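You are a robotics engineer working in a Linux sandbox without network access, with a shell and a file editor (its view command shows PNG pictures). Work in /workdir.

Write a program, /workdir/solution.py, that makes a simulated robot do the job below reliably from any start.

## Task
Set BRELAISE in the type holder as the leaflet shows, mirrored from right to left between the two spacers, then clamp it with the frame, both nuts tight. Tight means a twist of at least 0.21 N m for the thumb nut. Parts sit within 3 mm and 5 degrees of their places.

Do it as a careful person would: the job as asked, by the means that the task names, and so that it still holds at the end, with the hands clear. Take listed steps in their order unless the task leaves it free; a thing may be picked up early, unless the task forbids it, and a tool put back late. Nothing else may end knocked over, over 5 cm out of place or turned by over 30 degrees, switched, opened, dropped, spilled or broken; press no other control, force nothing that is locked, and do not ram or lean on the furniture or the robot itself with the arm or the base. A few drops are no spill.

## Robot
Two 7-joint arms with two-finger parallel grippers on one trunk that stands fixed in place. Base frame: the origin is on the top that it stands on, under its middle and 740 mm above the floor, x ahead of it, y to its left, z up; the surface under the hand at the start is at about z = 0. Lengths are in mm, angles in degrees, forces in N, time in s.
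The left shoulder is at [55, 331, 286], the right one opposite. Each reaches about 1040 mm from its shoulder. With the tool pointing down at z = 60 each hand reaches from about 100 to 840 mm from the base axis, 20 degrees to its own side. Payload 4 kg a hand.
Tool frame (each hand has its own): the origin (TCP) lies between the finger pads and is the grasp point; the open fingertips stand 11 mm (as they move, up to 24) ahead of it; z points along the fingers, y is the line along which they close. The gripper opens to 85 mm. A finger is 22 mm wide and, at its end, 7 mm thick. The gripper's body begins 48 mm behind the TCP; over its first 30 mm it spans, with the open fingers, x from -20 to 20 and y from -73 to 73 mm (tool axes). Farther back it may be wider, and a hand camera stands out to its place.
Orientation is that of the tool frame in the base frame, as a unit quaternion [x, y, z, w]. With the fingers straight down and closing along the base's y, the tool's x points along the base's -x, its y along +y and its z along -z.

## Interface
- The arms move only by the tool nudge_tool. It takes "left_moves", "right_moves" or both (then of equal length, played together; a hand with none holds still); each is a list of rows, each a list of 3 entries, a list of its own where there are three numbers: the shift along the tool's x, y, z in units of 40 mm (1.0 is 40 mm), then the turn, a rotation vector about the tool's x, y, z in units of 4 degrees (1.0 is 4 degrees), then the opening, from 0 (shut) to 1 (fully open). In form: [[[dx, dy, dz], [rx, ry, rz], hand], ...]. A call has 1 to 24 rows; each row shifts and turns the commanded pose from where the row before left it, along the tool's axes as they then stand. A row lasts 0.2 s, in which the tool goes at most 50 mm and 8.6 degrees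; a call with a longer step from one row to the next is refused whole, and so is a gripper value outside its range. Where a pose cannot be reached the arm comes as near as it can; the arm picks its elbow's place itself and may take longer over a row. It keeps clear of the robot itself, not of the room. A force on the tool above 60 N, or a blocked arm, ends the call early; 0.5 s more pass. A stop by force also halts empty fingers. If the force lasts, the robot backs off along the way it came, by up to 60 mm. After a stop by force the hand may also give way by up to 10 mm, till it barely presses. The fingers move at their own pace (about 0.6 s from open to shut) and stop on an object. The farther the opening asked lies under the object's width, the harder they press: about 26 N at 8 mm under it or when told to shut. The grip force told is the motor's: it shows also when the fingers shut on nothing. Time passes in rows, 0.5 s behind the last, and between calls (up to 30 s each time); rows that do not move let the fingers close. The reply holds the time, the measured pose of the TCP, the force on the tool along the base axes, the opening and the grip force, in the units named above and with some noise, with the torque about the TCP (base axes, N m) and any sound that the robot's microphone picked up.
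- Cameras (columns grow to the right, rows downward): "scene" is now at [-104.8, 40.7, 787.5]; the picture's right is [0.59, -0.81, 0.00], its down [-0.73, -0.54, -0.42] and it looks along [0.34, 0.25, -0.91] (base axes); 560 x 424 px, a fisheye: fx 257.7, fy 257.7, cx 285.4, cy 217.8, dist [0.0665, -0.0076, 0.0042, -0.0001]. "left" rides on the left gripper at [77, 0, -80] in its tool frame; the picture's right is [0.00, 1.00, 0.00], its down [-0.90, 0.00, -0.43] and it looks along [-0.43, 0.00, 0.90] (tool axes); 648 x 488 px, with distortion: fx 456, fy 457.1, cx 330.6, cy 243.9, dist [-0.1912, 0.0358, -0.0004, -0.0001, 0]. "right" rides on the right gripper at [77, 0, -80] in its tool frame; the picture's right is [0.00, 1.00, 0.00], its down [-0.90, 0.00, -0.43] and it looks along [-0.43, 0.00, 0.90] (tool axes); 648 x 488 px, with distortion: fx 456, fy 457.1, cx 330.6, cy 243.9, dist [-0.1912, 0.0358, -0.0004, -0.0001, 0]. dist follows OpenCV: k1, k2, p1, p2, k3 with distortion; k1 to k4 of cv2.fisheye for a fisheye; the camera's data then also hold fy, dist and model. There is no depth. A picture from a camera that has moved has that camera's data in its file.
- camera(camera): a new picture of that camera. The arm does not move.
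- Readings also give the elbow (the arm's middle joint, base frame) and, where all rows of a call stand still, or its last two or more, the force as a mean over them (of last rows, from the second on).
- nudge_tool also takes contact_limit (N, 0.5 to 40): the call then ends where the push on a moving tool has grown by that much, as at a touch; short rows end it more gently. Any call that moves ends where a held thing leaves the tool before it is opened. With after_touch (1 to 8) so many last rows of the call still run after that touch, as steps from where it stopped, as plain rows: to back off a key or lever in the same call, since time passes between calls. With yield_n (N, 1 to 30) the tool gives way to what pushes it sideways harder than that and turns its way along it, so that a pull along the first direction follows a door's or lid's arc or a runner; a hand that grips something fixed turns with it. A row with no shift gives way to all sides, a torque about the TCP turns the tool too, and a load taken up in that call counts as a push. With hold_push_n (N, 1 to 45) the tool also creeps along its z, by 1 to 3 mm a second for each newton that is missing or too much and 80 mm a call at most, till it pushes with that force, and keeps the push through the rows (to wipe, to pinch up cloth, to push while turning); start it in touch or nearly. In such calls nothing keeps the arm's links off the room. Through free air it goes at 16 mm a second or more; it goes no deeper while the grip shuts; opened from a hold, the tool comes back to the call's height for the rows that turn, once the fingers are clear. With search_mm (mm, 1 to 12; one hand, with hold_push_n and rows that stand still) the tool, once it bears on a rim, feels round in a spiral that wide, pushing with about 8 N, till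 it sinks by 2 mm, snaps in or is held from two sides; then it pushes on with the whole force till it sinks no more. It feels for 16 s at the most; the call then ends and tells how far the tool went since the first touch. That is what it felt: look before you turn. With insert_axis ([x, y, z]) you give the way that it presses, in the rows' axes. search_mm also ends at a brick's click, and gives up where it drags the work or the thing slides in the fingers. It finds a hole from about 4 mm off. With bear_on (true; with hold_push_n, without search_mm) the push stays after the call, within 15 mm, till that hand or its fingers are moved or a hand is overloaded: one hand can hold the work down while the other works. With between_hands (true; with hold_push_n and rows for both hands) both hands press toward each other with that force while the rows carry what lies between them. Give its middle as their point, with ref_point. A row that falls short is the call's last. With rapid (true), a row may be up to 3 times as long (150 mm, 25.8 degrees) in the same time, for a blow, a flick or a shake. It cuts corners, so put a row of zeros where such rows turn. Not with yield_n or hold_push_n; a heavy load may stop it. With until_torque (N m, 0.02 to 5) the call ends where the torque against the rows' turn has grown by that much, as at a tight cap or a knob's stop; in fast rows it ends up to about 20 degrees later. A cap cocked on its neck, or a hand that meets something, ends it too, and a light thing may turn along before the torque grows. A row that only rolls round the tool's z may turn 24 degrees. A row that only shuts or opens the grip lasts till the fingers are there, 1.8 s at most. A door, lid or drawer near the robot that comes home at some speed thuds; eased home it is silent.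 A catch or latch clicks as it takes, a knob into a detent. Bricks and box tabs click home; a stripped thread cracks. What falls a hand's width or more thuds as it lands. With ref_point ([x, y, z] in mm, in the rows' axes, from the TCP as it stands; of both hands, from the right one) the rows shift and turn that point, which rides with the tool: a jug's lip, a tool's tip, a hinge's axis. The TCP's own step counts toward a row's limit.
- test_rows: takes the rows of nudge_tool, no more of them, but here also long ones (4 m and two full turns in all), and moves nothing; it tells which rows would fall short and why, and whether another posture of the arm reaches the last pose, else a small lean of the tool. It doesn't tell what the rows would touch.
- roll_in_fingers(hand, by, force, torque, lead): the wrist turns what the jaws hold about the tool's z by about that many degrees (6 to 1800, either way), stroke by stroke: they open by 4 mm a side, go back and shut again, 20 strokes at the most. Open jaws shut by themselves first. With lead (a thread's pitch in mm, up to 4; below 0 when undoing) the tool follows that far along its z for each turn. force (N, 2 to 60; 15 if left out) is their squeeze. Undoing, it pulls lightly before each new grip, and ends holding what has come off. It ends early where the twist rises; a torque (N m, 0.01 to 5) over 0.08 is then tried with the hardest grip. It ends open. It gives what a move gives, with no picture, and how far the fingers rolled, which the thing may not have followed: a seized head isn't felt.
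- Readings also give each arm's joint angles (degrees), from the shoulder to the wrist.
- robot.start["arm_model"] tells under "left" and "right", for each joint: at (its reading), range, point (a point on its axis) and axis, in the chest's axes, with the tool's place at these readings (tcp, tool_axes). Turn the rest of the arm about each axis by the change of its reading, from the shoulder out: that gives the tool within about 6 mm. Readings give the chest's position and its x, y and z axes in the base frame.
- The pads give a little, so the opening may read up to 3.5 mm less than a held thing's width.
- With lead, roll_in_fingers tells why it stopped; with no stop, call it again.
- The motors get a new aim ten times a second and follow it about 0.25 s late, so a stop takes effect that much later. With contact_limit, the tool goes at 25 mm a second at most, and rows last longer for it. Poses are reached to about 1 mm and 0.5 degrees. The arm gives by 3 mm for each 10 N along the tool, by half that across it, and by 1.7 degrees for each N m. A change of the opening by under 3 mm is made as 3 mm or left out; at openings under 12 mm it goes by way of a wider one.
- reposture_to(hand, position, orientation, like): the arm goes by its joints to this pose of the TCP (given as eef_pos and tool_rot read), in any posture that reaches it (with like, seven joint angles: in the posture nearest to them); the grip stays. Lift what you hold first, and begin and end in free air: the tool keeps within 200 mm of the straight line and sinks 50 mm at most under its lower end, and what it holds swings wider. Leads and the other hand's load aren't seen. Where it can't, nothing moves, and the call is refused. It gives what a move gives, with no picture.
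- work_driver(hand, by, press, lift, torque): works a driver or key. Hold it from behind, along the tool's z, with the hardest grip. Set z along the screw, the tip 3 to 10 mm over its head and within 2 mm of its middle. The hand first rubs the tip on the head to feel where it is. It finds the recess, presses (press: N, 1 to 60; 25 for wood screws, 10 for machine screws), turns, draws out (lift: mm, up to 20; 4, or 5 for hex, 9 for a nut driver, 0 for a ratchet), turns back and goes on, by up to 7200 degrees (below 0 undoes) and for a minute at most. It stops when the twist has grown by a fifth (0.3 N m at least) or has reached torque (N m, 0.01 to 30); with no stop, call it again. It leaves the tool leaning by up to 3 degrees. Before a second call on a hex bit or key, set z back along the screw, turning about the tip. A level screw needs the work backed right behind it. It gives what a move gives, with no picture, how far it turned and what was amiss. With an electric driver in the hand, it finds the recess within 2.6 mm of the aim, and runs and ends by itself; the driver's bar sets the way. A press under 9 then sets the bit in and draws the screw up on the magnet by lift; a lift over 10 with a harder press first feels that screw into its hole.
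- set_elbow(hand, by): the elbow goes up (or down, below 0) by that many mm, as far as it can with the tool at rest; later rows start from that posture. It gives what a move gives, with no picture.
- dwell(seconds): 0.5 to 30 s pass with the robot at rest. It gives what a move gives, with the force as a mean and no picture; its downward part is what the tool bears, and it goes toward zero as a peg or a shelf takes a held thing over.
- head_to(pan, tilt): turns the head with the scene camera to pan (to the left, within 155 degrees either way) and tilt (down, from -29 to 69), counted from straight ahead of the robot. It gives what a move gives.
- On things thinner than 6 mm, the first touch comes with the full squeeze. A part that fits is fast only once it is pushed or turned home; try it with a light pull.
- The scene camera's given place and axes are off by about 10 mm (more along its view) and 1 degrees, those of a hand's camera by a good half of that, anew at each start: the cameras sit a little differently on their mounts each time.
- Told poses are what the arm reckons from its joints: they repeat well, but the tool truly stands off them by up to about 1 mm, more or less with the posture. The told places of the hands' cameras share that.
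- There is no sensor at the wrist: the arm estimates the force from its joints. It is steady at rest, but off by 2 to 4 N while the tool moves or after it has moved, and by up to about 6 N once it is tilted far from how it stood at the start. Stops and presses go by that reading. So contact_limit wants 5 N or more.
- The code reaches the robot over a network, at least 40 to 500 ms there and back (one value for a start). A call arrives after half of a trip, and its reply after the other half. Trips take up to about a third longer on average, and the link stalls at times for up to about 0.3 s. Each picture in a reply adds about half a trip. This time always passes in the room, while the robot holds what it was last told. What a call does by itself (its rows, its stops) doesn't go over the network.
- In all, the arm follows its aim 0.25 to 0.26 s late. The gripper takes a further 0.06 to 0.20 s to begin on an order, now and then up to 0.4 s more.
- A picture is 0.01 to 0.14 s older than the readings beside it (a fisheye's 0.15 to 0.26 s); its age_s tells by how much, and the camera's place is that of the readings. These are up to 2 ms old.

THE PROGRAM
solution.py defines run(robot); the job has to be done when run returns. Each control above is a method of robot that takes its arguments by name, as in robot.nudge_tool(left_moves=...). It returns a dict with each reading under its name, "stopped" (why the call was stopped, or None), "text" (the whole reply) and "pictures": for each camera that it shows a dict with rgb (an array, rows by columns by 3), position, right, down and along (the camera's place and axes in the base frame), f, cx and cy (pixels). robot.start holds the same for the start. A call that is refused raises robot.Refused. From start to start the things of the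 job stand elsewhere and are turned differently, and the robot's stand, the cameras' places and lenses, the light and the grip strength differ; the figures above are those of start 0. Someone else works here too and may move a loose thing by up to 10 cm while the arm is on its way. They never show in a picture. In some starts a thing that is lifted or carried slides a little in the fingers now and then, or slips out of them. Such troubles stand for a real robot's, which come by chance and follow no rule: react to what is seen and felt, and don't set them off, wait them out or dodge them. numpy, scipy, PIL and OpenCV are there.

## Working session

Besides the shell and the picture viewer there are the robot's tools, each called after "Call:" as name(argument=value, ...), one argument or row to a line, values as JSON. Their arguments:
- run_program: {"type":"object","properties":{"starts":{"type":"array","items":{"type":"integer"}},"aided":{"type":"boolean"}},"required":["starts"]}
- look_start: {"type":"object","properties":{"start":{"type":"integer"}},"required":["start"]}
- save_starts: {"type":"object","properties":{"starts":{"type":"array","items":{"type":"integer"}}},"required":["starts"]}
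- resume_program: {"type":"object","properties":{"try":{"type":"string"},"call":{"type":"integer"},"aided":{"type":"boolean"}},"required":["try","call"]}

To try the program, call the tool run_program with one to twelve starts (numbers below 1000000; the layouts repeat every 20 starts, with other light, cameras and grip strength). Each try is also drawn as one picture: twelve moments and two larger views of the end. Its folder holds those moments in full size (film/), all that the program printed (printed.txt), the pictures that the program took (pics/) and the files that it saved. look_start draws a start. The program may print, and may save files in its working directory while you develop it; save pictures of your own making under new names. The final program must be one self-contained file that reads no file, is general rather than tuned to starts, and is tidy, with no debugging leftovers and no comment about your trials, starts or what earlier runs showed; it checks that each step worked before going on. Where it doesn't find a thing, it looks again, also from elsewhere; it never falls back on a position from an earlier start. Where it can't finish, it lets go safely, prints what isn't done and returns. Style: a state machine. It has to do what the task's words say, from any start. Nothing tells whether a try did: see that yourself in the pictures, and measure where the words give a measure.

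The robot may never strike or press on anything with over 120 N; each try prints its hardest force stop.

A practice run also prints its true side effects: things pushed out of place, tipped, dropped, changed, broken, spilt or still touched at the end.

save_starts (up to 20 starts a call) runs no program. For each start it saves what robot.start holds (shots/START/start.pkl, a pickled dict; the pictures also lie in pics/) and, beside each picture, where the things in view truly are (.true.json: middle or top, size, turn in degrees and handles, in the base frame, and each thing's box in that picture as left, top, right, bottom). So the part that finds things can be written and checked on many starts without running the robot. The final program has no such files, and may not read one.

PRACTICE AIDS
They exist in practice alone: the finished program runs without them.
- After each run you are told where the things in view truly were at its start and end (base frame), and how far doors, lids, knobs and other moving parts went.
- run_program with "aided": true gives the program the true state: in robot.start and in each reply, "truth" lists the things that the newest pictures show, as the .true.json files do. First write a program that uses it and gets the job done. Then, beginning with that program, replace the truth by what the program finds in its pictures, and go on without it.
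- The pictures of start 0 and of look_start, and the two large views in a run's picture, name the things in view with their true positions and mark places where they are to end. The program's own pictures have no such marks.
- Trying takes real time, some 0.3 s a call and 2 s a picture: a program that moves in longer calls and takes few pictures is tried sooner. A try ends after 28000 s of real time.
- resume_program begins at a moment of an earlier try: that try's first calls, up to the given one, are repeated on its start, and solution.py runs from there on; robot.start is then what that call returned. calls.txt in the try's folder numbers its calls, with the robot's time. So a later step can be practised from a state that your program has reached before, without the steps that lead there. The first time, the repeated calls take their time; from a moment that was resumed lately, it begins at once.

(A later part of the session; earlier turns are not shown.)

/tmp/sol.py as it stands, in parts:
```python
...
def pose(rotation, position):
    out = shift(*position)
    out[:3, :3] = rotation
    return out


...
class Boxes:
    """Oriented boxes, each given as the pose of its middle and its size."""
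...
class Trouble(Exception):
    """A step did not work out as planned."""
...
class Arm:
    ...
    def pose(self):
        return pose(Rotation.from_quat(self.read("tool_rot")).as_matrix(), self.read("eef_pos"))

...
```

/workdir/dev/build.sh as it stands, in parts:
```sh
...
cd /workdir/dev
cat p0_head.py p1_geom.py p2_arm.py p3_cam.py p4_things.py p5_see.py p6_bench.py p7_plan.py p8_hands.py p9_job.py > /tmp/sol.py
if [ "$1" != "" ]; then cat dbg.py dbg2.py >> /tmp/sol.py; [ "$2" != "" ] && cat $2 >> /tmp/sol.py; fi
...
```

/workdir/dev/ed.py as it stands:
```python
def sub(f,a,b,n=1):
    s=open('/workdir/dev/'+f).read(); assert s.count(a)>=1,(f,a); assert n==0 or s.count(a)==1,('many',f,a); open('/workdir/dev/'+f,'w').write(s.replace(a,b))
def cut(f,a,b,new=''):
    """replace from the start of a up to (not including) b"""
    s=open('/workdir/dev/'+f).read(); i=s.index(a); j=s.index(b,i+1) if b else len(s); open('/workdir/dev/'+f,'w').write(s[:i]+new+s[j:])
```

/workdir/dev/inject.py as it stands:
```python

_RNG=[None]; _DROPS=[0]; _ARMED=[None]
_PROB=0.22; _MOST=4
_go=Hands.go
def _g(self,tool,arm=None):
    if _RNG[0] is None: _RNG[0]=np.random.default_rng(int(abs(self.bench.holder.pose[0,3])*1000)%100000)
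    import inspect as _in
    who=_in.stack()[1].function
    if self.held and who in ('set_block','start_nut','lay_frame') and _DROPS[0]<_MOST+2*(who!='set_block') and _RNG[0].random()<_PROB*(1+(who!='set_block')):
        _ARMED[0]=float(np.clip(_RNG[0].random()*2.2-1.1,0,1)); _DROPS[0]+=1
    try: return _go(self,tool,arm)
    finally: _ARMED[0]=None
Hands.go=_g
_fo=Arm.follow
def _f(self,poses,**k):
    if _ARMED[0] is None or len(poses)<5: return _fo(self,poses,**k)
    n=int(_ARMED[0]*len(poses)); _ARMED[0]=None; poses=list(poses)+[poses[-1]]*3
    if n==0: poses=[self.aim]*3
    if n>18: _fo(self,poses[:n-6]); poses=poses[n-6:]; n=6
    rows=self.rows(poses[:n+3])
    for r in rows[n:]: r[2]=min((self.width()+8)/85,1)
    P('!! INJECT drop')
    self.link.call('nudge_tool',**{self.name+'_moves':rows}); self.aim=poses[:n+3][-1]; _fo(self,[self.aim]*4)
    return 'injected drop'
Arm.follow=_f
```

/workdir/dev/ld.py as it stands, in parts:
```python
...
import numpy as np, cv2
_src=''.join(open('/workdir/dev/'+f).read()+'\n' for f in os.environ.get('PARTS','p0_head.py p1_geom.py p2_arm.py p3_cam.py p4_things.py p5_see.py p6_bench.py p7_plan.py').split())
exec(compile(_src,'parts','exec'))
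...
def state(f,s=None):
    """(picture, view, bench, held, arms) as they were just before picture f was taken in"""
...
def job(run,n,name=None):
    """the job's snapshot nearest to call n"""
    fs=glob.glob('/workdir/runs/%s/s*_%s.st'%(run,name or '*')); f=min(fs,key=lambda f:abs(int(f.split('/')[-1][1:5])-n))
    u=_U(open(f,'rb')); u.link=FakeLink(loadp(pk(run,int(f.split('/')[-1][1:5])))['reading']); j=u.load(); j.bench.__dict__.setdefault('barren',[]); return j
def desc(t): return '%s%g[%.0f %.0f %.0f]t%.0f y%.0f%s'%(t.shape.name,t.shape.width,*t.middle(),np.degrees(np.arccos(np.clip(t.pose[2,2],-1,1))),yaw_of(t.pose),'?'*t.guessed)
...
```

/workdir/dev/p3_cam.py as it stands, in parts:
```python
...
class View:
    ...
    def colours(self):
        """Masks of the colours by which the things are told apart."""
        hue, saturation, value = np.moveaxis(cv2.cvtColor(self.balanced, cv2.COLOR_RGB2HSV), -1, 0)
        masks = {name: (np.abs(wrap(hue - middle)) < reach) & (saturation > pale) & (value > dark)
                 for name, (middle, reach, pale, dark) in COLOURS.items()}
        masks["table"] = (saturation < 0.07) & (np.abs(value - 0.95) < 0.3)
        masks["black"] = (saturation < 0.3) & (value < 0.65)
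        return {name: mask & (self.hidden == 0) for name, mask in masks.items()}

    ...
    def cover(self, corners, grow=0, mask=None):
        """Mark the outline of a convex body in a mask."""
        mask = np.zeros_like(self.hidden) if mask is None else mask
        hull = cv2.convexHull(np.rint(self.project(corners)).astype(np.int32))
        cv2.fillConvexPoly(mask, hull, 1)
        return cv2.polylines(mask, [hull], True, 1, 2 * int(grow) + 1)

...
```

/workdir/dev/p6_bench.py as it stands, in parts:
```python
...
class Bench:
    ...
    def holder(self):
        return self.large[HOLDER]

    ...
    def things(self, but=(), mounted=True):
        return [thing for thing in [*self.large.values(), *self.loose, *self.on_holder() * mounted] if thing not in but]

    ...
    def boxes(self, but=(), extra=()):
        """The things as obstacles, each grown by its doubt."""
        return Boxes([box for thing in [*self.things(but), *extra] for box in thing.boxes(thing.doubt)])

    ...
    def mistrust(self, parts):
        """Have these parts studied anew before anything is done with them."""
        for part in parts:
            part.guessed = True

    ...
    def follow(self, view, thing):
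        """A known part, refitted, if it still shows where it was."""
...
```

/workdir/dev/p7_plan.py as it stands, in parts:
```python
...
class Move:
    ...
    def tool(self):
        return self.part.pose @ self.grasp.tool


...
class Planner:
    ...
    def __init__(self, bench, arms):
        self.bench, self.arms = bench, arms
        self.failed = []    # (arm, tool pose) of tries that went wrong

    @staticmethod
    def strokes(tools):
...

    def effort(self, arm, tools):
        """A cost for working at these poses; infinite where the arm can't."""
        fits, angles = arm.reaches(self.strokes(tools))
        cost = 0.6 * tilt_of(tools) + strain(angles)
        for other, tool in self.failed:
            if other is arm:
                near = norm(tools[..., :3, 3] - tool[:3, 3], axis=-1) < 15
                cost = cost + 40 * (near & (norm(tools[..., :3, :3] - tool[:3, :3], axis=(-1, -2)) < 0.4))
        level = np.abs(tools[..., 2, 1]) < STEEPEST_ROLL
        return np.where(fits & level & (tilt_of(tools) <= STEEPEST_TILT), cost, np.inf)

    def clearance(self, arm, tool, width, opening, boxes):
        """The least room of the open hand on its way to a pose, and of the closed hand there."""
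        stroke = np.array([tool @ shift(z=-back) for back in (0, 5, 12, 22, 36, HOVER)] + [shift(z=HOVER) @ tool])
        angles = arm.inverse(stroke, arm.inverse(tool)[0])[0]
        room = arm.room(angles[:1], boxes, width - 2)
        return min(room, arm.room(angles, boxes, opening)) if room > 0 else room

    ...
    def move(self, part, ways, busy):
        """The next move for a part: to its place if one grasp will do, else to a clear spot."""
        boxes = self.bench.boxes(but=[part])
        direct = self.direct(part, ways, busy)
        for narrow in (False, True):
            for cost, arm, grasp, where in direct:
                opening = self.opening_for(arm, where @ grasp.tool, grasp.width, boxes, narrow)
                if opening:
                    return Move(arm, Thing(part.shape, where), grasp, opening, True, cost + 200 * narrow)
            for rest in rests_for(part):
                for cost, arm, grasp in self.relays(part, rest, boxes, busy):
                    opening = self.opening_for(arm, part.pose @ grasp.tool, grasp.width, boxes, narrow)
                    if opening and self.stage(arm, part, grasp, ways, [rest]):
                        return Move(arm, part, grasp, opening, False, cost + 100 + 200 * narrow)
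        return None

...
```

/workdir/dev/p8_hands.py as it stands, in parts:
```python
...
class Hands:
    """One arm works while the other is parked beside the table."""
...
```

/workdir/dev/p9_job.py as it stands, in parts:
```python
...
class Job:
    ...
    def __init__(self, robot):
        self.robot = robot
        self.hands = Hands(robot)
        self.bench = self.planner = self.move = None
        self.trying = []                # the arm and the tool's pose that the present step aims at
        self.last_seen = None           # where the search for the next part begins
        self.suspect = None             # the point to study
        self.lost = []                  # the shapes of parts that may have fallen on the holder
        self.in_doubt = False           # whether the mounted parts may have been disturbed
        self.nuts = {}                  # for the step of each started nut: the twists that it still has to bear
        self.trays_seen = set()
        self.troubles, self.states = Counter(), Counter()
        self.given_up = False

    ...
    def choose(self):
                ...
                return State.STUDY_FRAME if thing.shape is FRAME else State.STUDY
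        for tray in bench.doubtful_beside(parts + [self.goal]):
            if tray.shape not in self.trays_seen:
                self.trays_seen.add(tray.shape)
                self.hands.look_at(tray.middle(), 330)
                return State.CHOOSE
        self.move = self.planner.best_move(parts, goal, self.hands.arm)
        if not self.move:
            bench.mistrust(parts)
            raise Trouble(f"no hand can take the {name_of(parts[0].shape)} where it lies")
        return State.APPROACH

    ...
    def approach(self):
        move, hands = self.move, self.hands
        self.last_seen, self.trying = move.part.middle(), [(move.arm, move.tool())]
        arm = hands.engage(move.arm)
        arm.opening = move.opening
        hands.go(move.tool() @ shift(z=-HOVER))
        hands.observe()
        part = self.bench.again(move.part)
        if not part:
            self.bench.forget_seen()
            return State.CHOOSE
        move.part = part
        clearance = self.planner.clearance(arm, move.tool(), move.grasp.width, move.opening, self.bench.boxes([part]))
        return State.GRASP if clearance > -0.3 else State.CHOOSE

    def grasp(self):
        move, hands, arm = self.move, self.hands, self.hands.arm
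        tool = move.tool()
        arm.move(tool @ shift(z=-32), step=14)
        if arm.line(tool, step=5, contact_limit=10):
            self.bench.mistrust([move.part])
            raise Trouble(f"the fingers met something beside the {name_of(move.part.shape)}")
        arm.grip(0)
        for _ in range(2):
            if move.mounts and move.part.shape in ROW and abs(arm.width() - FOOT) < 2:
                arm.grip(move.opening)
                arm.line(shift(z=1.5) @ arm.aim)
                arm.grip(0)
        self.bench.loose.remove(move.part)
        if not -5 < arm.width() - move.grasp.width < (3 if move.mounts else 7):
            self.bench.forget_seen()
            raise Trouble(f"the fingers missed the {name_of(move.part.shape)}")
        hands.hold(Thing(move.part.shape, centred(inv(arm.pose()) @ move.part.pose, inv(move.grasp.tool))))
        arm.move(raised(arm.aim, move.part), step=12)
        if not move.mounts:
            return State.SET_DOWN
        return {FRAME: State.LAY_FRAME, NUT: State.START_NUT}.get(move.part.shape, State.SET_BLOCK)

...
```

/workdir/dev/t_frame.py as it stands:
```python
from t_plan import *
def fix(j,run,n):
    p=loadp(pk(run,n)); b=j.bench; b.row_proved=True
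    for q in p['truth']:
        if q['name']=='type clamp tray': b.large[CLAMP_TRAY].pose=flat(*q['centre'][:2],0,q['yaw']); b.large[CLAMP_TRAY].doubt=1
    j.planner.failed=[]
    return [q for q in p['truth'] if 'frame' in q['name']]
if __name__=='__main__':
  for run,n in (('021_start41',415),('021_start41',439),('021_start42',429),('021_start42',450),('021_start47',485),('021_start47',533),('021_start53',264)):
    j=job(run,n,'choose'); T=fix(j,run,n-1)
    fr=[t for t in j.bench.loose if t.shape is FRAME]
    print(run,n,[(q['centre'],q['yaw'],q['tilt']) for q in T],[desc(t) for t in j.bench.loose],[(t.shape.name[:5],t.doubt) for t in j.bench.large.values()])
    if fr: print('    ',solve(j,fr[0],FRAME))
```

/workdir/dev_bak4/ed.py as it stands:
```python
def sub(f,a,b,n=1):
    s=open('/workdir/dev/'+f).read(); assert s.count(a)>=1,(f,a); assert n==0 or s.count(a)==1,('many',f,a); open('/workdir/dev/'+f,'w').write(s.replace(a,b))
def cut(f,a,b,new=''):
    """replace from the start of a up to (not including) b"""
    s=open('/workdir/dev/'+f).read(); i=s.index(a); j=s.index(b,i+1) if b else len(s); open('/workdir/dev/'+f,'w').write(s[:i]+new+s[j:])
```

```bash
cd /workdir/dev; python - <<'E'
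from ed import *
sub('p3_cam.py','''        masks["black"] = (saturation < 0.3) & (value < 0.65)
''','''        dull = (hue < 39) & (saturation < 0.65) & (saturation * value < 0.11)
        masks["black"] = ((saturation < 0.3) | dull) & (value < 0.65)
        masks["brass"] &= ~dull
''')
E
cat > t_col.py <<'E'
from t_odd import *
from multiprocessing import Pool
def one(f):
    try: p,v,b,h,A=state(f)
    except Exception: return []
    out=[]
    for q in p['truth'] or []:
        k='nut' if 'nut' in q['name'] else 'spacer' if 'spacer' in q['name'] else 'block' if 'block' in q['name'] else None
        if not k or q['centre'][2]>20: continue
        c=np.array(q['centre']); 
        if norm(c-v.eye)>300: continue
        m=v.cover(c+np.array(list(product((-6,6),repeat=3))))>0
        if m.sum()<50 or v.hidden[m].any(): continue
        out.append((k,f[8:25],v.colours['brass'][m].mean(),v.colours['black'][m].mean()))
    return out
cv2.setNumThreads(1)
fs=[f for f in sorted(glob.glob('../runs/02[01]_*/p0*.pkl')+glob.glob('../runs/01[678]_*/p0*.pkl')) if 'scene' not in f][::3]
R=sum(Pool(2).map(one,fs,8),[])
for k in ('nut','spacer','block'):
    a=np.array([r[2:] for r in R if r[0]==k]); print(k,len(a)); print(np.percentile(a,[0,0.5,2,10,50,90,98,99.5,100],axis=0).T.round(2))
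print([(r[1],round(r[3],2)) for r in R if r[0]=='nut' and r[3]<.45],[(r[1],round(r[2],2)) for r in R if r[0]=='block' and r[2]<.3])
E
python t_col.py
```

```text
nut 270
[[0.   0.   0.   0.   0.   0.   0.06 0.19 0.35]
 [0.21 0.25 0.45 0.65 0.89 0.94 0.96 0.97 0.98]]
spacer 275
[[0.   0.   0.   0.   0.   0.   0.   0.   0.  ]
 [0.   0.   0.   0.   0.01 0.16 0.44 0.8  1.  ]]
block 1348
[[0.12 0.23 0.35 0.55 0.92 1.   1.   1.   1.  ]
 [0.   0.   0.   0.   0.04 0.27 0.49 0.61 0.71]]
[('017_start11/p0160', np.float64(0.25)), ('017_start11/p0480', np.float64(0.26)), ('018_start12/p0463', np.float64(0.43)), ('020_start16/p0027', np.float64(0.4)), ('020_start9/p0046_', np.float64(0.44)), ('021_start46/p0109', np.float64(0.21))] [('016_start15/p0058', np.float64(0.24)), ('016_start8/p0036_', np.float64(0.12)), ('016_start8/p0124_', np.float64(0.3)), ('017_start12/p0024', np.float64(0.19)), ('018_start14/p0028', np.float64(0.21)), ('018_start16/p0265', np.float64(0.24)), ('018_start19/p0033', np.float64(0.26)), ('018_start19/p0066', np.float64(0.2)), ('018_start19/p0173', np.float64(0.26)), ('018_start3/p0189_', np.float64(0.16)), ('021_start42/p0281', np.float64(0.27)), ('021_start49/p0064', np.float64(0.29)), ('021_start50/p0060', np.float64(0.18)), ('021_start50/p0500', np.float64(0.3)), ('021_start50/p0781', np.float64(0.21)), ('021_start50/p0802', np.float64(0.24)), ('021_start53/p0034', np.float64(0.3))]
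```

```bash
cd /workdir/dev; python - <<'E'
from ed import *
sub('p7_plan.py','''        self.failed = []    # (arm, tool pose) of tries that went wrong
''','''        self.failed = []    # (arm, tool pose) of tries that went wrong
        self.daring = 0     # grows while no grasp is found
''')
sub('p7_plan.py','''    def effort(self, arm, tools):''','''    def obstacles(self, part):
        """What the fingers have to keep clear of when they take a part; they may graze it as a last resort."""
        return Boxes([box for thing in self.bench.things([part])
                      for box in thing.boxes(thing.doubt / 2 ** self.daring - 0.4 * min(self.daring, 4))])

    def effort(self, arm, tools):''')
sub('p7_plan.py','''        boxes = self.bench.boxes(but=[part])
        direct =''','''        boxes = self.obstacles(part)
        direct =''')
sub('p9_job.py','''        clearance = self.planner.clearance(arm, move.tool(), move.grasp.width, move.opening, self.bench.boxes([part]))
''','''        clearance = self.planner.clearance(arm, move.tool(), move.grasp.width, move.opening, self.planner.obstacles(part))
''')
sub('p9_job.py','''            bench.mistrust(parts)
            raise Trouble(f"no hand can take''','''            bench.mistrust(parts)
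            self.planner.daring += 1
            raise Trouble(f"no hand can take''')
sub('p9_job.py','''        self.bench.loose.remove(move.part)
''','''        self.bench.loose.remove(move.part)
        self.planner.daring = 0
''')
sub('p9_job.py','''        self.trying = []
        arm.follow([arm.aim] * 3)''','''        self.trying, self.trays_seen = [], set()
        arm.follow([arm.aim] * 3)''')
sub('ld.py',"j.bench.__dict__.setdefault('barren',[]);","j.bench.__dict__.setdefault('barren',[]); j.planner.__dict__.setdefault('daring',0);")
E
cat > inject2.py <<'E'

_RNG=[None]; _DROPS=Counter(); _ARMED=[None]
_PROB={'set_block':.1,'lay_frame':.85,'start_nut':.3}; _MOST={'set_block':2,'lay_frame':3,'start_nut':1}
_go=Hands.go
def _g(self,tool,arm=None):
    if _RNG[0] is None: _RNG[0]=np.random.default_rng(int(abs(self.bench.holder.pose[0,3])*1000)%100000)
    import inspect as _in
    who=_in.stack()[1].function
    if self.held and who in _PROB and _DROPS[who]<_MOST[who] and _RNG[0].random()<_PROB[who]:
        _ARMED[0]=float(np.clip(_RNG[0].random()*1.5-0.3,0,1)); _DROPS[who]+=1
    try: return _go(self,tool,arm)
    finally: _ARMED[0]=None
Hands.go=_g
E
sed -n '/^_fo=Arm.follow/,$p' inject.py >> inject2.py; python t_frame.py 2>&1 | grep True | wc -l; timeout 500 python t_id.py 021 | cut -c1-150; ./build.sh dbg inject2.py
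```

```text
7
178 good 177 time 718
('1_start42', 75, ('r b ', [192.0, -122.0, 31.0], 98), 'block12.5[191 -122 35]t98 y-8', False, 11)
2878 ../solution.py
```

Call:
run_program(
  starts=[60,63,68,72,76,78,79,61,62,67,73,70],
  aided=true,
)

```text
start 60: the program ran to its end; ended at 2465 s after 681 calls; force stops 0; side effects: type r1 on the floor; picture: runs/022_start60/film.png
truly, at the start (base frame, mm): type holder middle [225.0, 228.0, 22.0], turned -94.0 degrees; letter b block middle [232.0, 535.0, 16.0], turned 32.0 degrees; letter e block middle [301.0, 462.0, 16.0], turned -90.0 degrees; letter l block middle [1.0, 401.0, 12.0], turned 125.0 degrees; letter a block middle [301.0, 554.0, 16.0], turned -90.0 degrees; letter i block middle [181.0, 600.0, 12.0], turned -93.0 degrees; letter s block middle [131.0, 546.0, 12.0], turned 164.0 degrees; letter e block middle [301.0, 416.0, 16.0], turned -90.0 degrees; blank spacer middle [186.0, 456.0, 14.0], turned -99.0 degrees; clamp frame middle [190.0, -82.0, 19.0], turned -94.0 degrees; thumb nut middle [264.0, 19.0, 12.0], turned 53.0 degrees; thumb nut middle [261.0, -98.0, 12.0], turned -94.0 degrees; foil type leaflet middle [482.0, -101.0, 133.0], turned -97.0 degrees; face cloth middle [246.0, 716.0, 18.0], its own corners [[344.0, 804.0, 16.0], [155.0, 805.0, 7.0], [146.0, 653.0, 7.0], [344.0, 626.0, 11.0]], 39% lying open; face cloth tray middle [245.0, 715.0, 20.0], turned -90.0 degrees; type clamp tray middle [218.0, -84.0, 8.0], turned -94.0 degrees
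truly, at the end (base frame, mm): type holder middle [225.0, 228.0, 22.0], turned -94.0 degrees; letter b block middle [181.0, 170.0, 28.0], turned -94.0 degrees; letter e block middle [301.0, 462.0, 16.0], turned -90.0 degrees; letter l block middle [1.0, 401.0, 12.0], turned 125.0 degrees; letter a block middle [301.0, 554.0, 16.0], turned -90.0 degrees; letter i block middle [181.0, 600.0, 12.0], turned -93.0 degrees; letter s block middle [131.0, 546.0, 12.0], turned 164.0 degrees; letter e block middle [301.0, 416.0, 16.0], turned -90.0 degrees; clamp frame middle [190.0, -82.0, 19.0], turned -94.0 degrees; thumb nut middle [264.0, 19.0, 12.0], turned 53.0 degrees; thumb nut middle [261.0, -98.0, 12.0], turned -94.0 degrees; face cloth middle [246.0, 716.0, 18.0], its own corners [[344.0, 804.0, 16.0], [155.0, 805.0, 7.0], [146.0, 653.0, 7.0], [344.0, 626.0, 11.0]], 39% lying open; face cloth tray middle [245.0, 715.0, 20.0], turned -90.0 degrees; letter t block middle [179.0, 508.0, 16.0], turned -90.0 degrees; brass type tray middle [240.0, 485.0, 6.0], turned -90.0 degrees; letter p block middle [240.0, 462.0, 16.0], turned -90.0 degrees
GRASP: the left hand was stopped: stopped in row 5 (left hand): the held thing left the tool; the commanded pose is now the measured one
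SET_DOWN: the left hand was stopped: stopped (left hand): the held thing left the tool; the commanded pose is now the measured one
Not done: the letter R isn't mounted
Not done: the letter E isn't mounted
Not done: the letter L isn't mounted
Not done: the letter A isn't mounted
Not done: the letter I isn't mounted
Not done: the letter S isn't mounted
Not done: the letter E isn't mounted
Not done: the spacer isn't mounted
Not done: the frame isn't mounted
Not done: the nut isn't mounted
Not done: the nut isn't mounted

start 63: the program ran to its end; ended at 2008 s after 563 calls; force stops 0; side effects: none; picture: runs/022_start63/film.png
truly, at the start (base frame, mm): type holder middle [234.0, 25.0, 22.0], turned -90.0 degrees; letter b block middle [288.0, 314.0, 16.0], turned -89.0 degrees; letter r block middle [229.0, 221.0, 16.0], turned -89.0 degrees; letter e block middle [267.0, 174.0, 12.0], turned 81.0 degrees; letter l block middle [227.0, 313.0, 16.0], turned -89.0 degrees; letter a block middle [287.0, 360.0, 16.0], turned -89.0 degrees; letter i block middle [226.0, 359.0, 16.0], turned -89.0 degrees; letter s block middle [165.0, 357.0, 16.0], turned -89.0 degrees; letter e block middle [290.0, 222.0, 16.0], turned -89.0 degrees; blank spacer middle [167.0, 265.0, 14.0], turned -89.0 degrees; blank spacer middle [168.0, 219.0, 14.0], turned -89.0 degrees; clamp frame middle [192.0, -267.0, 19.0], turned -90.0 degrees; thumb nut middle [263.0, -197.0, 12.0], turned -90.0 degrees; thumb nut middle [263.0, -277.0, 12.0], turned -90.0 degrees; face cloth middle [246.0, 516.0, 18.0], its own corners [[344.0, 604.0, 16.0], [155.0, 605.0, 7.0], [146.0, 453.0, 7.0], [344.0, 426.0, 11.0]], 39% lying open; face cloth tray middle [245.0, 515.0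, 20.0], turned -90.0 degrees
truly, at the end (base frame, mm): type holder middle [234.0, 25.0, 22.0], turned -90.0 degrees; letter b block middle [195.0, -36.0, 28.0], turned -90.0 degrees; letter r block middle [195.0, -17.0, 28.0], turned -90.0 degrees; letter a block middle [195.0, 36.0, 28.0], turned -90.0 degrees; letter s block middle [195.0, 67.0, 28.0], turned -90.0 degrees; clamp frame middle [195.0, 25.0, 29.0], turned -90.0 degrees; thumb nut middle [194.0, -81.0, 39.0], turned 17.0 degrees; thumb nut middle [195.0, 131.0, 40.0], turned 56.0 degrees; face cloth middle [246.0, 516.0, 18.0], its own corners [[344.0, 604.0, 16.0], [155.0, 605.0, 7.0], [146.0, 453.0, 7.0], [344.0, 426.0, 11.0]], 39% lying open; face cloth tray middle [245.0, 515.0, 20.0], turned -90.0 degrees
SET_BLOCK: the right hand was stopped: injected drop
LAY_FRAME: the left hand was stopped: injected drop
LAY_FRAME: the left hand was stopped: injected drop
LAY_FRAME: the left hand was stopped: injected drop

start 68: the program ran to its end; ended at 564 s after 218 calls; force stops 0; side effects: none; picture: runs/022_start68/film.png
truly, at the start (base frame, mm): type holder middle [169.0, -84.0, 22.0], turned 92.0 degrees; letter b block middle [150.0, 73.0, 12.0], turned 94.0 degrees; letter r block middle [279.0, 202.0, 16.0], turned -1.0 degrees; letter e block middle [237.0, 208.0, 16.0], turned 78.0 degrees; letter l block middle [247.0, 255.0, 16.0], turned -45.0 degrees; letter a block middle [180.0, 249.0, 16.0], turned -24.0 degrees; letter i block middle [131.0, 254.0, 12.0], turned 166.0 degrees; letter s block middle [177.0, 298.0, 12.0], turned 92.0 degrees; letter e block middle [275.0, 113.0, 16.0], turned 94.0 degrees; blank spacer middle [179.0, 162.0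, 14.0], turned -90.0 degrees; blank spacer middle [179.0, 116.0, 14.0], turned -90.0 degrees; clamp frame middle [192.0, -367.0, 19.0], turned -90.0 degrees; thumb nut middle [263.0, -297.0, 12.0], turned -90.0 degrees; thumb nut middle [263.0, -377.0, 12.0], turned -90.0 degrees; face cloth middle [246.0, 416.0, 18.0], its own corners [[344.0, 504.0, 16.0], [155.0, 505.0, 7.0], [146.0, 353.0, 7.0], [344.0, 326.0, 11.0]], 39% lying open; letter p block middle [240.0, 162.0, 16.0], turned -90.0 degrees
truly, at the end (base frame, mm): type holder middle [169.0, -84.0, 22.0], turned 92.0 degrees; letter b block middle [206.0, -23.0, 28.0], turned 92.0 degrees; letter r block middle [207.0, -41.0, 28.0], turned 92.0 degrees; letter e block middle [208.0, -59.0, 28.0], turned 92.0 degrees; letter l block middle [208.0, -75.0, 28.0], turned 92.0 degrees; letter a block middle [208.0, -94.0, 28.0], turned 92.0 degrees; letter i block middle [78.0, 246.0, 12.0], turned 162.0 degrees; letter s block middle [177.0, 298.0, 12.0], turned 92.0 degrees; letter e block middle [275.0, 113.0, 16.0], turned 95.0 degrees; blank spacer middle [179.0, 116.0, 14.0], turned -90.0 degrees; clamp frame middle [192.0, -367.0, 19.0], turned -90.0 degrees; thumb nut middle [263.0, -297.0, 12.0], turned -90.0 degrees; thumb nut middle [263.0, -377.0, 12.0], turned -90.0 degrees; face cloth middle [246.0, 416.0, 18.0], its own corners [[344.0, 504.0, 16.0], [155.0, 505.0, 7.0], [146.0, 353.0, 7.0], [344.0, 326.0, 11.0]], 39% lying open; face cloth tray middle [245.0, 415.0, 20.0], turned -90.0 degrees
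STUDY: no clear way for the right hand
GRASP: the fingers missed the letter I
CHOOSE: no hand can take the letter I where it lies
CHOOSE: no hand can take the letter I where it lies
CHOOSE: no hand can take the letter I where it lies
CHOOSE: no hand can take the letter I where it lies
CHOOSE: no hand can take the letter I where it lies
CHOOSE: no hand can take the letter I where it lies
CHOOSE: no hand can take the letter I where it lies
CHOOSE: no hand can take the letter I where it lies
CHOOSE: no hand can take the letter I where it lies
CHOOSE: no hand can take the letter I where it lies
CHOOSE: no hand can take the letter I where it lies
CHOOSE: no hand can take the letter I where it lies
Not done: the letter I isn't mounted
Not done: the letter S isn't mounted
Not done: the letter E isn't mounted
Not done: the spacer isn't mounted
Not done: the frame isn't mounted
Not done: the nut isn't mounted
Not done: the nut isn't mounted

start 72: the program ran to its end; ended at 3324 s after 774 calls; force stops 0; side effects: none; picture: runs/022_start72/film.png
truly, at the start (base frame, mm): type holder middle [223.0, 126.0, 22.0], turned 98.0 degrees; letter b block middle [300.0, 406.0, 16.0], turned -94.0 degrees; letter r block middle [233.0, 318.0, 16.0], turned -94.0 degrees; letter e block middle [297.0, 361.0, 16.0], turned -94.0 degrees; letter l block middle [239.0, 410.0, 16.0], turned -94.0 degrees; letter a block middle [302.0, 452.0, 16.0], turned -94.0 degrees; letter i block middle [241.0, 456.0, 16.0], turned -94.0 degrees; letter e block middle [294.0, 315.0, 16.0], turned -94.0 degrees; blank spacer middle [175.0, 368.0, 14.0], turned -94.0 degrees; blank spacer middle [172.0, 322.0, 14.0], turned -94.0 degrees; clamp frame middle [192.0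, -167.0, 19.0], turned -90.0 degrees; thumb nut middle [263.0, -97.0, 12.0], turned -90.0 degrees; thumb nut middle [263.0, -177.0, 12.0], turned -90.0 degrees; letter p block middle [236.0, 364.0, 16.0], turned -94.0 degrees; brass type tray middle [237.0, 387.0, 6.0], turned -94.0 degrees; letter t block middle [178.0, 414.0, 16.0], turned -94.0 degrees
truly, at the end (base frame, mm): type holder middle [223.0, 127.0, 22.0], turned 98.0 degrees; letter b block middle [254.0, 192.0, 28.0], turned 98.0 degrees; letter r block middle [256.0, 174.0, 28.0], turned 98.0 degrees; letter e block middle [270.0, 73.0, 28.0], turned 98.0 degrees; letter l block middle [261.0, 140.0, 28.0], turned 98.0 degrees; letter a block middle [263.0, 121.0, 28.0], turned 98.0 degrees; letter i block middle [265.0, 105.0, 28.0], turned 98.0 degrees; letter s block middle [267.0, 90.0, 28.0], turned -82.0 degrees; letter e block middle [258.0, 156.0, 28.0], turned 98.0 degrees; blank spacer middle [272.0, 58.0, 26.0], turned -82.0 degrees; clamp frame middle [262.0, 132.0, 29.0], turned -82.0 degrees; thumb nut middle [247.0, 237.0, 39.0], turned 107.0 degrees; thumb nut middle [276.0, 27.0, 39.0], turned 40.0 degrees; face cloth middle [246.0, 616.0, 18.0], its own corners [[344.0, 704.0, 16.0], [155.0, 705.0, 7.0], [146.0, 553.0, 7.0], [344.0, 526.0, 11.0]], 39% lying open; face cloth tray middle [245.0, 615.0, 20.0], turned -90.0 degrees; letter t block middle [178.0, 414.0, 16.0], turned -94.0 degrees
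SET_BLOCK: the letter E doesn't seat
SET_BLOCK: the left hand was stopped: injected drop
LAY_FRAME: the right hand was stopped: injected drop
LAY_FRAME: the right hand was stopped: injected drop
LAY_FRAME: the right hand was stopped: injected drop

start 76: the program ran to its end; ended at 1941 s after 591 calls; force stops 0; side effects: none; picture: runs/022_start76/film.png
truly, at the start (base frame, mm): type holder middle [279.0, -184.0, 22.0], turned -89.0 degrees; letter b block middle [315.0, 105.0, 16.0], turned 120.0 degrees; letter r block middle [304.0, 18.0, 16.0], turned -78.0 degrees; letter e block middle [354.0, 75.0, 16.0], turned -78.0 degrees; letter l block middle [182.0, 187.0, 12.0], turned 145.0 degrees; letter a block middle [183.0, -16.0, 12.0], turned 164.0 degrees; letter s block middle [216.0, 140.0, 16.0], turned -78.0 degrees; letter e block middle [364.0, 30.0, 16.0], turned -78.0 degrees; blank spacer middle [235.0, 50.0, 14.0], turned -78.0 degrees; blank spacer middle [250.0, -9.0, 14.0], turned 121.0 degrees; clamp frame middle [242.0, -467.0, 19.0], turned -90.0 degrees; thumb nut middle [319.0, -403.0, 12.0], turned 131.0 degrees; thumb nut middle [313.0, -477.0, 12.0], turned -90.0 degrees; foil type leaflet middle [515.0, -481.0, 133.0], turned -95.0 degrees; letter p block middle [295.0, 63.0, 16.0], turned -78.0 degrees; brass type tray middle [290.0, 85.0, 6.0], turned -78.0 degrees
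truly, at the end (base frame, mm): type holder middle [279.0, -184.0, 22.0], turned -89.0 degrees; letter b block middle [241.0, -245.0, 28.0], turned -89.0 degrees; letter r block middle [241.0, -227.0, 28.0], turned -89.0 degrees; letter e block middle [239.0, -125.0, 28.0], turned -89.0 degrees; letter l block middle [240.0, -192.0, 28.0], turned -89.0 degrees; letter a block middle [240.0, -174.0, 28.0], turned -89.0 degrees; letter i block middle [239.0, -157.0, 28.0], turned -89.0 degrees; letter s block middle [239.0, -142.0, 28.0], turned -89.0 degrees; letter e block middle [240.0, -209.0, 28.0], turned -89.0 degrees; blank spacer middle [238.0, -109.0, 26.0], turned -89.0 degrees; blank spacer middle [241.0, -261.0, 26.0], turned 91.0 degrees; clamp frame middle [240.0, -185.0, 29.0], turned 91.0 degrees; thumb nut middle [238.0, -78.0, 40.0], turned -158.0 degrees; thumb nut middle [242.0, -290.0, 39.0], turned 135.0 degrees; type clamp tray middle [270.0, -467.0, 8.0], turned -90.0 degrees
SET_BLOCK: the left hand was stopped: stopped in row 17 (left hand): the held thing left the tool; the commanded pose is now the measured one
SET_BLOCK: the left hand was stopped: injected drop
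SET_BLOCK: the left hand was stopped: injected drop
LAY_FRAME: the right hand was stopped: injected drop
START_NUT: the right hand was stopped: injected drop

start 78: the program ran to its end; ended at 3197 s after 816 calls; force stops 0; side effects: none; picture: runs/022_start78/film.png
truly, at the start (base frame, mm): type holder middle [228.0, -127.0, 22.0], turned -95.0 degrees; letter b block middle [303.0, 175.0, 16.0], turned -90.0 degrees; letter r block middle [213.0, 90.0, 16.0], turned 34.0 degrees; letter e block middle [303.0, 129.0, 16.0], turned -90.0 degrees; letter l block middle [242.0, 176.0, 16.0], turned -90.0 degrees; letter a block middle [303.0, 221.0, 16.0], turned -90.0 degrees; letter i block middle [222.0, 228.0, 16.0], turned 179.0 degrees; letter s block middle [259.0, 234.0, 16.0], turned -104.0 degrees; letter e block middle [303.0, 83.0, 16.0], turned -90.0 degrees; blank spacer middle [181.0, 130.0, 14.0], turned -90.0 degrees; blank spacer middle [166.0, 97.0, 14.0], turned 85.0 degrees; clamp frame middle [192.0, -417.0, 19.0], turned -90.0 degrees; thumb nut middle [253.0, -305.0, 12.0], turned -33.0 degrees; thumb nut middle [263.0, -427.0, 12.0], turned -90.0 degrees; foil type leaflet middle [534.0, -398.0, 133.0], turned -90.0 degrees; letter p block middle [242.0, 130.0, 16.0], turned -90.0 degrees
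truly, at the end (base frame, mm): type holder middle [228.0, -127.0, 22.0], turned -95.0 degrees; letter b block middle [184.0, -185.0, 28.0], turned -95.0 degrees; letter r block middle [186.0, -166.0, 28.0], turned -95.0 degrees; letter l block middle [189.0, -132.0, 28.0], turned -95.0 degrees; letter a block middle [190.0, -114.0, 28.0], turned -95.0 degrees; letter e block middle [187.0, -148.0, 28.0], turned -95.0 degrees; blank spacer middle [183.0, -201.0, 26.0], turned 85.0 degrees; clamp frame middle [189.0, -127.0, 47.0], turned 85.0 degrees; thumb nut middle [253.0, -305.0, 12.0], turned -33.0 degrees; thumb nut middle [266.0, -426.0, 12.0], turned -87.0 degrees; type clamp tray middle [220.0, -417.0, 8.0], turned -90.0 degrees
GRASP: the left hand was stopped: stopped in row 4 (left hand): the held thing left the tool; the commanded pose is now the measured one
LAY_FRAME: the right hand was stopped: injected drop
LAY_FRAME: the right hand was stopped: injected drop
CHOOSE: no hand can take the frame where it lies
CHOOSE: no hand can take the frame where it lies
CHOOSE: no hand can take the frame where it lies
CHOOSE: no hand can take the frame where it lies
CHOOSE: no hand can take the frame where it lies
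CHOOSE: no hand can take the frame where it lies
CHOOSE: no hand can take the frame where it lies
CHOOSE: no hand can take the frame where it lies
CHOOSE: no hand can take the frame where it lies
CHOOSE: no hand can take the frame where it lies
CHOOSE: no hand can take the frame where it lies
Not done: the frame isn't mounted
Not done: the nut isn't mounted
Not done: the nut isn't mounted

start 79: the program ran to its end; ended at 2185 s after 600 calls; force stops 0; side effects: none; picture: runs/022_start79/film.png
truly, at the start (base frame, mm): type holder middle [219.0, 23.0, 22.0], turned -92.0 degrees; letter b block middle [301.0, 308.0, 16.0], turned -90.0 degrees; letter r block middle [240.0, 216.0, 16.0], turned -90.0 degrees; letter e block middle [280.0, 258.0, 16.0], turned -160.0 degrees; letter l block middle [240.0, 308.0, 16.0], turned -90.0 degrees; letter a block middle [301.0, 354.0, 16.0], turned -90.0 degrees; letter i block middle [224.0, 345.0, 16.0], turned 125.0 degrees; letter s block middle [179.0, 354.0, 16.0], turned -90.0 degrees; letter e block middle [301.0, 216.0, 16.0], turned -90.0 degrees; blank spacer middle [179.0, 262.0, 14.0], turned -90.0 degrees; blank spacer middle [179.0, 216.0, 14.0], turned -90.0 degrees; clamp frame middle [192.0, -267.0, 19.0], turned -90.0 degrees; thumb nut middle [270.0, -162.0, 12.0], turned -79.0 degrees; thumb nut middle [263.0, -277.0, 12.0], turned -90.0 degrees; face cloth middle [246.0, 516.0, 18.0], its own corners [[344.0, 604.0, 16.0], [155.0, 605.0, 7.0], [146.0, 453.0, 7.0], [344.0, 426.0, 11.0]], 39% lying open; foil type leaflet middle [487.0, -287.0, 133.0], turned -108.0 degrees
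truly, at the end (base frame, mm): type holder middle [219.0, 23.0, 22.0], turned -92.0 degrees; letter b block middle [178.0, -37.0, 28.0], turned -92.0 degrees; letter r block middle [179.0, -18.0, 28.0], turned -92.0 degrees; letter e block middle [179.0, 0.0, 28.0], turned -92.0 degrees; letter l block middle [180.0, 16.0, 28.0], turned -92.0 degrees; letter a block middle [181.0, 35.0, 28.0], turned -92.0 degrees; letter i block middle [181.0, 51.0, 28.0], turned -92.0 degrees; letter s block middle [182.0, 66.0, 28.0], turned -92.0 degrees; letter e block middle [183.0, 83.0, 28.0], turned -92.0 degrees; blank spacer middle [178.0, -53.0, 26.0], turned -92.0 degrees; clamp frame middle [180.0, 24.0, 29.0], turned 88.0 degrees; thumb nut middle [184.0, 130.0, 39.0], turned -179.0 degrees; thumb nut middle [176.0, -82.0, 39.0], turned 7.0 degrees; face cloth middle [246.0, 516.0, 18.0], its own corners [[344.0, 604.0, 16.0], [155.0, 605.0, 7.0], [146.0, 453.0, 7.0], [344.0, 426.0, 11.0]], 39% lying open; face cloth tray middle [245.0, 515.0, 20.0], turned -90.0 degrees
GRASP: the fingers missed the letter E
LAY_FRAME: the left hand was stopped: injected drop
LAY_FRAME: the left hand was stopped: injected drop

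start 61: the program ran to its end; ended at 1779 s after 514 calls; force stops 0; side effects: none; picture: runs/022_start61/film.png
truly, at the start (base frame, mm): type holder middle [264.0, -186.0, 22.0], turned -85.0 degrees; letter b block middle [181.0, 16.0, 12.0], turned -177.0 degrees; letter r block middle [306.0, 11.0, 16.0], turned -117.0 degrees; letter e block middle [351.0, 62.0, 16.0], turned -90.0 degrees; letter l block middle [306.0, 107.0, 16.0], turned 22.0 degrees; letter a block middle [357.0, 126.0, 16.0], turned 89.0 degrees; letter i block middle [290.0, 154.0, 16.0], turned -90.0 degrees; letter s block middle [216.0, 164.0, 16.0], turned 150.0 degrees; letter e block middle [351.0, 16.0, 16.0], turned -90.0 degrees; blank spacer middle [229.0, 62.0, 14.0], turned -90.0 degrees; blank spacer middle [229.0, 16.0, 14.0], turned -90.0 degrees; clamp frame middle [242.0, -467.0, 19.0], turned -90.0 degrees; thumb nut middle [313.0, -397.0, 12.0], turned -90.0 degrees; thumb nut middle [313.0, -477.0, 12.0], turned -90.0 degrees; foil type leaflet middle [505.0, -465.0, 133.0], turned -87.0 degrees; type clamp tray middle [270.0, -467.0, 8.0], turned -90.0 degrees
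truly, at the end (base frame, mm): type holder middle [265.0, -186.0, 22.0], turned -85.0 degrees; letter b block middle [231.0, -249.0, 28.0], turned -85.0 degrees; letter r block middle [230.0, -231.0, 28.0], turned -85.0 degrees; letter e block middle [221.0, -130.0, 28.0], turned -85.0 degrees; letter l block middle [227.0, -197.0, 28.0], turned -85.0 degrees; letter a block middle [225.0, -178.0, 28.0], turned -85.0 degrees; letter i block middle [223.0, -162.0, 28.0], turned 95.0 degrees; letter s block middle [222.0, -147.0, 28.0], turned 95.0 degrees; letter e block middle [228.0, -213.0, 28.0], turned -85.0 degrees; blank spacer middle [220.0, -114.0, 26.0], turned -85.0 degrees; blank spacer middle [232.0, -265.0, 26.0], turned -85.0 degrees; clamp frame middle [225.0, -189.0, 29.0], turned 95.0 degrees; thumb nut middle [217.0, -83.0, 39.0], turned -15.0 degrees; thumb nut middle [235.0, -295.0, 39.0], turned 18.0 degrees; type clamp tray middle [270.0, -467.0, 8.0], turned -90.0 degrees
GRASP: the left hand was stopped: stopped in row 5 (left hand): the held thing left the tool; the commanded pose is now the measured one
LAY_FRAME: the right hand was stopped: injected drop
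LAY_FRAME: the right hand was stopped: injected drop
LAY_FRAME: the right hand was stopped: injected drop

start 62: the program ran to its end; ended at 2403 s after 564 calls; force stops 0; side effects: none; picture: runs/022_start62/film.png
truly, at the start (base frame, mm): type holder middle [229.0, -182.0, 22.0], turned -88.0 degrees; letter b block middle [185.0, -29.0, 12.0], turned 92.0 degrees; letter r block middle [228.0, 11.0, 16.0], turned -79.0 degrees; letter e block middle [301.0, 62.0, 16.0], turned -90.0 degrees; letter l block middle [240.0, 108.0, 16.0], turned -90.0 degrees; letter a block middle [301.0, 154.0, 16.0], turned -90.0 degrees; letter i block middle [280.0, 104.0, 16.0], turned -27.0 degrees; letter s block middle [194.0, 159.0, 16.0], turned 83.0 degrees; letter e block middle [301.0, 16.0, 16.0], turned -90.0 degrees; blank spacer middle [179.0, 62.0, 14.0], turned -90.0 degrees; blank spacer middle [179.0, 16.0, 14.0], turned -90.0 degrees; clamp frame middle [192.0, -467.0, 19.0], turned -90.0 degrees; thumb nut middle [265.0, -388.0, 12.0], turned -177.0 degrees; thumb nut middle [263.0, -477.0, 12.0], turned -90.0 degrees; foil type leaflet middle [472.0, -520.0, 133.0], turned -94.0 degrees; type clamp tray middle [220.0, -467.0, 8.0], turned -90.0 degrees
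truly, at the end (base frame, mm): type holder middle [229.0, -182.0, 22.0], turned -88.0 degrees; letter b block middle [191.0, -244.0, 28.0], turned -88.0 degrees; letter r block middle [191.0, -225.0, 28.0], turned -88.0 degrees; letter e block middle [189.0, -124.0, 28.0], turned -88.0 degrees; letter l block middle [190.0, -191.0, 28.0], turned -88.0 degrees; letter a block middle [189.0, -172.0, 28.0], turned -88.0 degrees; letter i block middle [189.0, -156.0, 28.0], turned -88.0 degrees; letter s block middle [189.0, -141.0, 28.0], turned 92.0 degrees; letter e block middle [191.0, -207.0, 28.0], turned -88.0 degrees; blank spacer middle [192.0, -260.0, 26.0], turned -88.0 degrees; clamp frame middle [190.0, -183.0, 29.0], turned 92.0 degrees; thumb nut middle [187.0, -77.0, 39.0], turned -80.0 degrees; thumb nut middle [193.0, -289.0, 39.0], turned -1.0 degrees; type clamp tray middle [220.0, -467.0, 8.0], turned -90.0 degrees; foil type leaflet middle [472.0, -520.0, 133.0], turned -94.0 degrees
SET_BLOCK: the left hand was stopped: injected drop
GRASP: the left hand was stopped: stopped in row 5 (left hand): the held thing left the tool; the commanded pose is now the measured one

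start 67: the program ran to its end; ended at 217 s after 77 calls; force stops 0; side effects: none; picture: runs/022_start67/film.png
truly, at the start (base frame, mm): type holder middle [273.0, -137.0, 22.0], turned -94.0 degrees; letter b block middle [337.0, 173.0, 16.0], turned -89.0 degrees; letter r block middle [278.0, 79.0, 16.0], turned -89.0 degrees; letter e block middle [338.0, 127.0, 16.0], turned -89.0 degrees; letter l block middle [276.0, 171.0, 16.0], turned -89.0 degrees; letter a block middle [336.0, 219.0, 16.0], turned -89.0 degrees; letter i block middle [275.0, 217.0, 16.0], turned -89.0 degrees; letter s block middle [359.0, 24.0, 12.0], turned -93.0 degrees; letter e block middle [339.0, 81.0, 16.0], turned -89.0 degrees; blank spacer middle [216.0, 124.0, 14.0], turned -89.0 degrees; blank spacer middle [217.0, 78.0, 14.0], turned -89.0 degrees; clamp frame middle [242.0, -417.0, 19.0], turned -90.0 degrees; thumb nut middle [299.0, -345.0, 12.0], turned -94.0 degrees; thumb nut middle [313.0, -427.0, 12.0], turned -90.0 degrees; foil type leaflet middle [522.0, -480.0, 133.0], turned -95.0 degrees; letter p block middle [277.0, 125.0, 16.0], turned -89.0 degrees
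truly, at the end (base frame, mm): type holder middle [273.0, -137.0, 22.0], turned -94.0 degrees; letter b block middle [337.0, 173.0, 16.0], turned -89.0 degrees; letter r block middle [278.0, 79.0, 16.0], turned -89.0 degrees; letter e block middle [338.0, 127.0, 16.0], turned -89.0 degrees; letter l block middle [276.0, 171.0, 16.0], turned -89.0 degrees; letter a block middle [336.0, 219.0, 16.0], turned -89.0 degrees; letter i block middle [275.0, 217.0, 16.0], turned -89.0 degrees; letter s block middle [359.0, 24.0, 12.0], turned -93.0 degrees; letter e block middle [339.0, 81.0, 16.0], turned -89.0 degrees; blank spacer middle [216.0, 124.0, 14.0], turned -89.0 degrees; blank spacer middle [217.0, 78.0, 14.0], turned -89.0 degrees; clamp frame middle [242.0, -417.0, 19.0], turned -90.0 degrees; thumb nut middle [299.0, -345.0, 12.0], turned -94.0 degrees; thumb nut middle [313.0, -427.0, 12.0], turned -90.0 degrees; type clamp tray middle [270.0, -417.0, 8.0], turned -90.0 degrees
STUDY: no clear way for the left hand
STUDY: no clear way for the left hand
STUDY: no clear way for the left hand
STUDY: no clear way for the left hand
STUDY: no clear way for the left hand
STUDY: no clear way for the left hand
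STUDY: no clear way for the left hand
STUDY: no clear way for the left hand
STUDY: no clear way for the left hand
STUDY: no clear way for the left hand
STUDY: no clear way for the left hand
STUDY: no clear way for the left hand
STUDY: no clear way for the left hand
Not done: the spacer isn't mounted
Not done: the letter B isn't mounted
Not done: the letter R isn't mounted
Not done: the letter E isn't mounted
Not done: the letter L isn't mounted
Not done: the letter A isn't mounted
Not done: the letter I isn't mounted
Not done: the letter S isn't mounted
Not done: the letter E isn't mounted
Not done: the spacer isn't mounted
Not done: the frame isn't mounted
Not done: the nut isn't mounted
Not done: the nut isn't mounted

start 73: the program ran to its end; ended at 1914 s after 616 calls; force stops 0; side effects: none; picture: runs/022_start73/film.png
truly, at the start (base frame, mm): type holder middle [235.0, 12.0, 22.0], turned -91.0 degrees; letter b block middle [294.0, 314.0, 16.0], turned -90.0 degrees; letter r block middle [232.0, 222.0, 16.0], turned -90.0 degrees; letter e block middle [294.0, 268.0, 16.0], turned -90.0 degrees; letter l block middle [210.0, 368.0, 16.0], turned 10.0 degrees; letter a block middle [294.0, 360.0, 16.0], turned -90.0 degrees; letter i block middle [252.0, 351.0, 16.0], turned 149.0 degrees; letter s block middle [172.0, 360.0, 16.0], turned -90.0 degrees; letter e block middle [284.0, 227.0, 16.0], turned 89.0 degrees; blank spacer middle [172.0, 268.0, 14.0], turned -90.0 degrees; blank spacer middle [171.0, 222.0, 14.0], turned -90.0 degrees; clamp frame middle [192.0, -267.0, 19.0], turned -90.0 degrees; thumb nut middle [263.0, -197.0, 12.0], turned -90.0 degrees; thumb nut middle [263.0, -277.0, 12.0], turned -90.0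 degrees; face cloth middle [246.0, 516.0, 18.0], its own corners [[344.0, 604.0, 16.0], [155.0, 605.0, 7.0], [146.0, 453.0, 7.0], [344.0, 426.0, 11.0]], 39% lying open; face cloth tray middle [245.0, 515.0, 20.0], turned -90.0 degrees
truly, at the end (base frame, mm): type holder middle [235.0, 11.0, 22.0], turned -91.0 degrees; letter b block middle [196.0, -49.0, 28.0], turned -91.0 degrees; letter r block middle [196.0, -30.0, 28.0], turned -91.0 degrees; letter e block middle [196.0, -12.0, 28.0], turned -91.0 degrees; letter l block middle [197.0, 4.0, 28.0], turned -91.0 degrees; letter a block middle [197.0, 23.0, 28.0], turned -91.0 degrees; letter i block middle [197.0, 39.0, 28.0], turned -91.0 degrees; letter s block middle [197.0, 54.0, 28.0], turned -91.0 degrees; letter e block middle [197.0, 71.0, 28.0], turned -91.0 degrees; blank spacer middle [196.0, -65.0, 26.0], turned -91.0 degrees; clamp frame middle [196.0, 11.0, 29.0], turned -91.0 degrees; thumb nut middle [197.0, 118.0, 39.0], turned 85.0 degrees; thumb nut middle [195.0, -94.0, 39.0], turned 14.0 degrees; face cloth middle [246.0, 516.0, 18.0], its own corners [[344.0, 604.0, 16.0], [155.0, 605.0, 7.0], [146.0, 453.0, 7.0], [344.0, 426.0, 11.0]], 39% lying open; face cloth tray middle [245.0, 515.0, 20.0], turned -90.0 degrees
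SET_BLOCK: the right hand was stopped: injected drop
SET_BLOCK: the left hand was stopped: injected drop
LAY_FRAME: the left hand was stopped: injected drop
LAY_FRAME: the left hand was stopped: injected drop

start 70: the program ran to its end; ended at 3617 s after 1177 calls; force stops 0; side effects: none; picture: runs/022_start70/film.png
truly, at the start (base frame, mm): type holder middle [271.0, -160.0, 22.0], turned -91.0 degrees; letter b block middle [301.0, 108.0, 16.0], turned -90.0 degrees; letter r block middle [240.0, 16.0, 16.0], turned -90.0 degrees; letter e block middle [301.0, 62.0, 16.0], turned -90.0 degrees; letter l block middle [232.0, 161.0, 16.0], turned 20.0 degrees; letter a block middle [301.0, 154.0, 16.0], turned -90.0 degrees; letter i block middle [138.0, 195.0, 12.0], turned 111.0 degrees; letter s block middle [229.0, 108.0, 16.0], turned 35.0 degrees; letter e block middle [301.0, 16.0, 16.0], turned -90.0 degrees; blank spacer middle [165.0, 68.0, 14.0], turned 43.0 degrees; blank spacer middle [179.0, 16.0, 14.0], turned -90.0 degrees; clamp frame middle [192.0, -467.0, 19.0], turned -90.0 degrees; thumb nut middle [264.0, -381.0, 12.0], turned -17.0 degrees; thumb nut middle [263.0, -477.0, 12.0], turned -90.0 degrees; foil type leaflet middle [497.0, -446.0, 133.0], turned -81.0 degrees; letter p block middle [240.0, 62.0, 16.0], turned -90.0 degrees
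truly, at the end (base frame, mm): type holder middle [271.0, -160.0, 22.0], turned -91.0 degrees; letter b block middle [231.0, -220.0, 28.0], turned -91.0 degrees; letter r block middle [231.0, -201.0, 28.0], turned -91.0 degrees; letter e block middle [232.0, -100.0, 28.0], turned -91.0 degrees; letter l block middle [231.0, -167.0, 28.0], turned -91.0 degrees; letter a block middle [232.0, -149.0, 28.0], turned -91.0 degrees; letter i block middle [232.0, -132.0, 28.0], turned 89.0 degrees; letter s block middle [232.0, -117.0, 28.0], turned 89.0 degrees; letter e block middle [231.0, -184.0, 28.0], turned -91.0 degrees; blank spacer middle [233.0, -84.0, 26.0], turned 90.0 degrees; blank spacer middle [231.0, -236.0, 26.0], turned -91.0 degrees; clamp frame middle [232.0, -159.0, 29.0], turned 90.0 degrees; thumb nut middle [231.0, -265.0, 40.0], turned 100.0 degrees; thumb nut middle [435.0, -245.0, 13.0], turned 10.0 degrees; type clamp tray middle [220.0, -467.0, 8.0], turned -90.0 degrees
SET_BLOCK: the left hand was stopped: injected drop
SET_BLOCK: the left hand was stopped: injected drop
LAY_FRAME: the right hand was stopped: injected drop
LAY_FRAME: the right hand was stopped: injected drop
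LAY_FRAME: the right hand was stopped: injected drop
START_NUT: the left hand was stopped: injected drop
STUDY: no camera gets a look there
Not done: the nut isn't mounted
```

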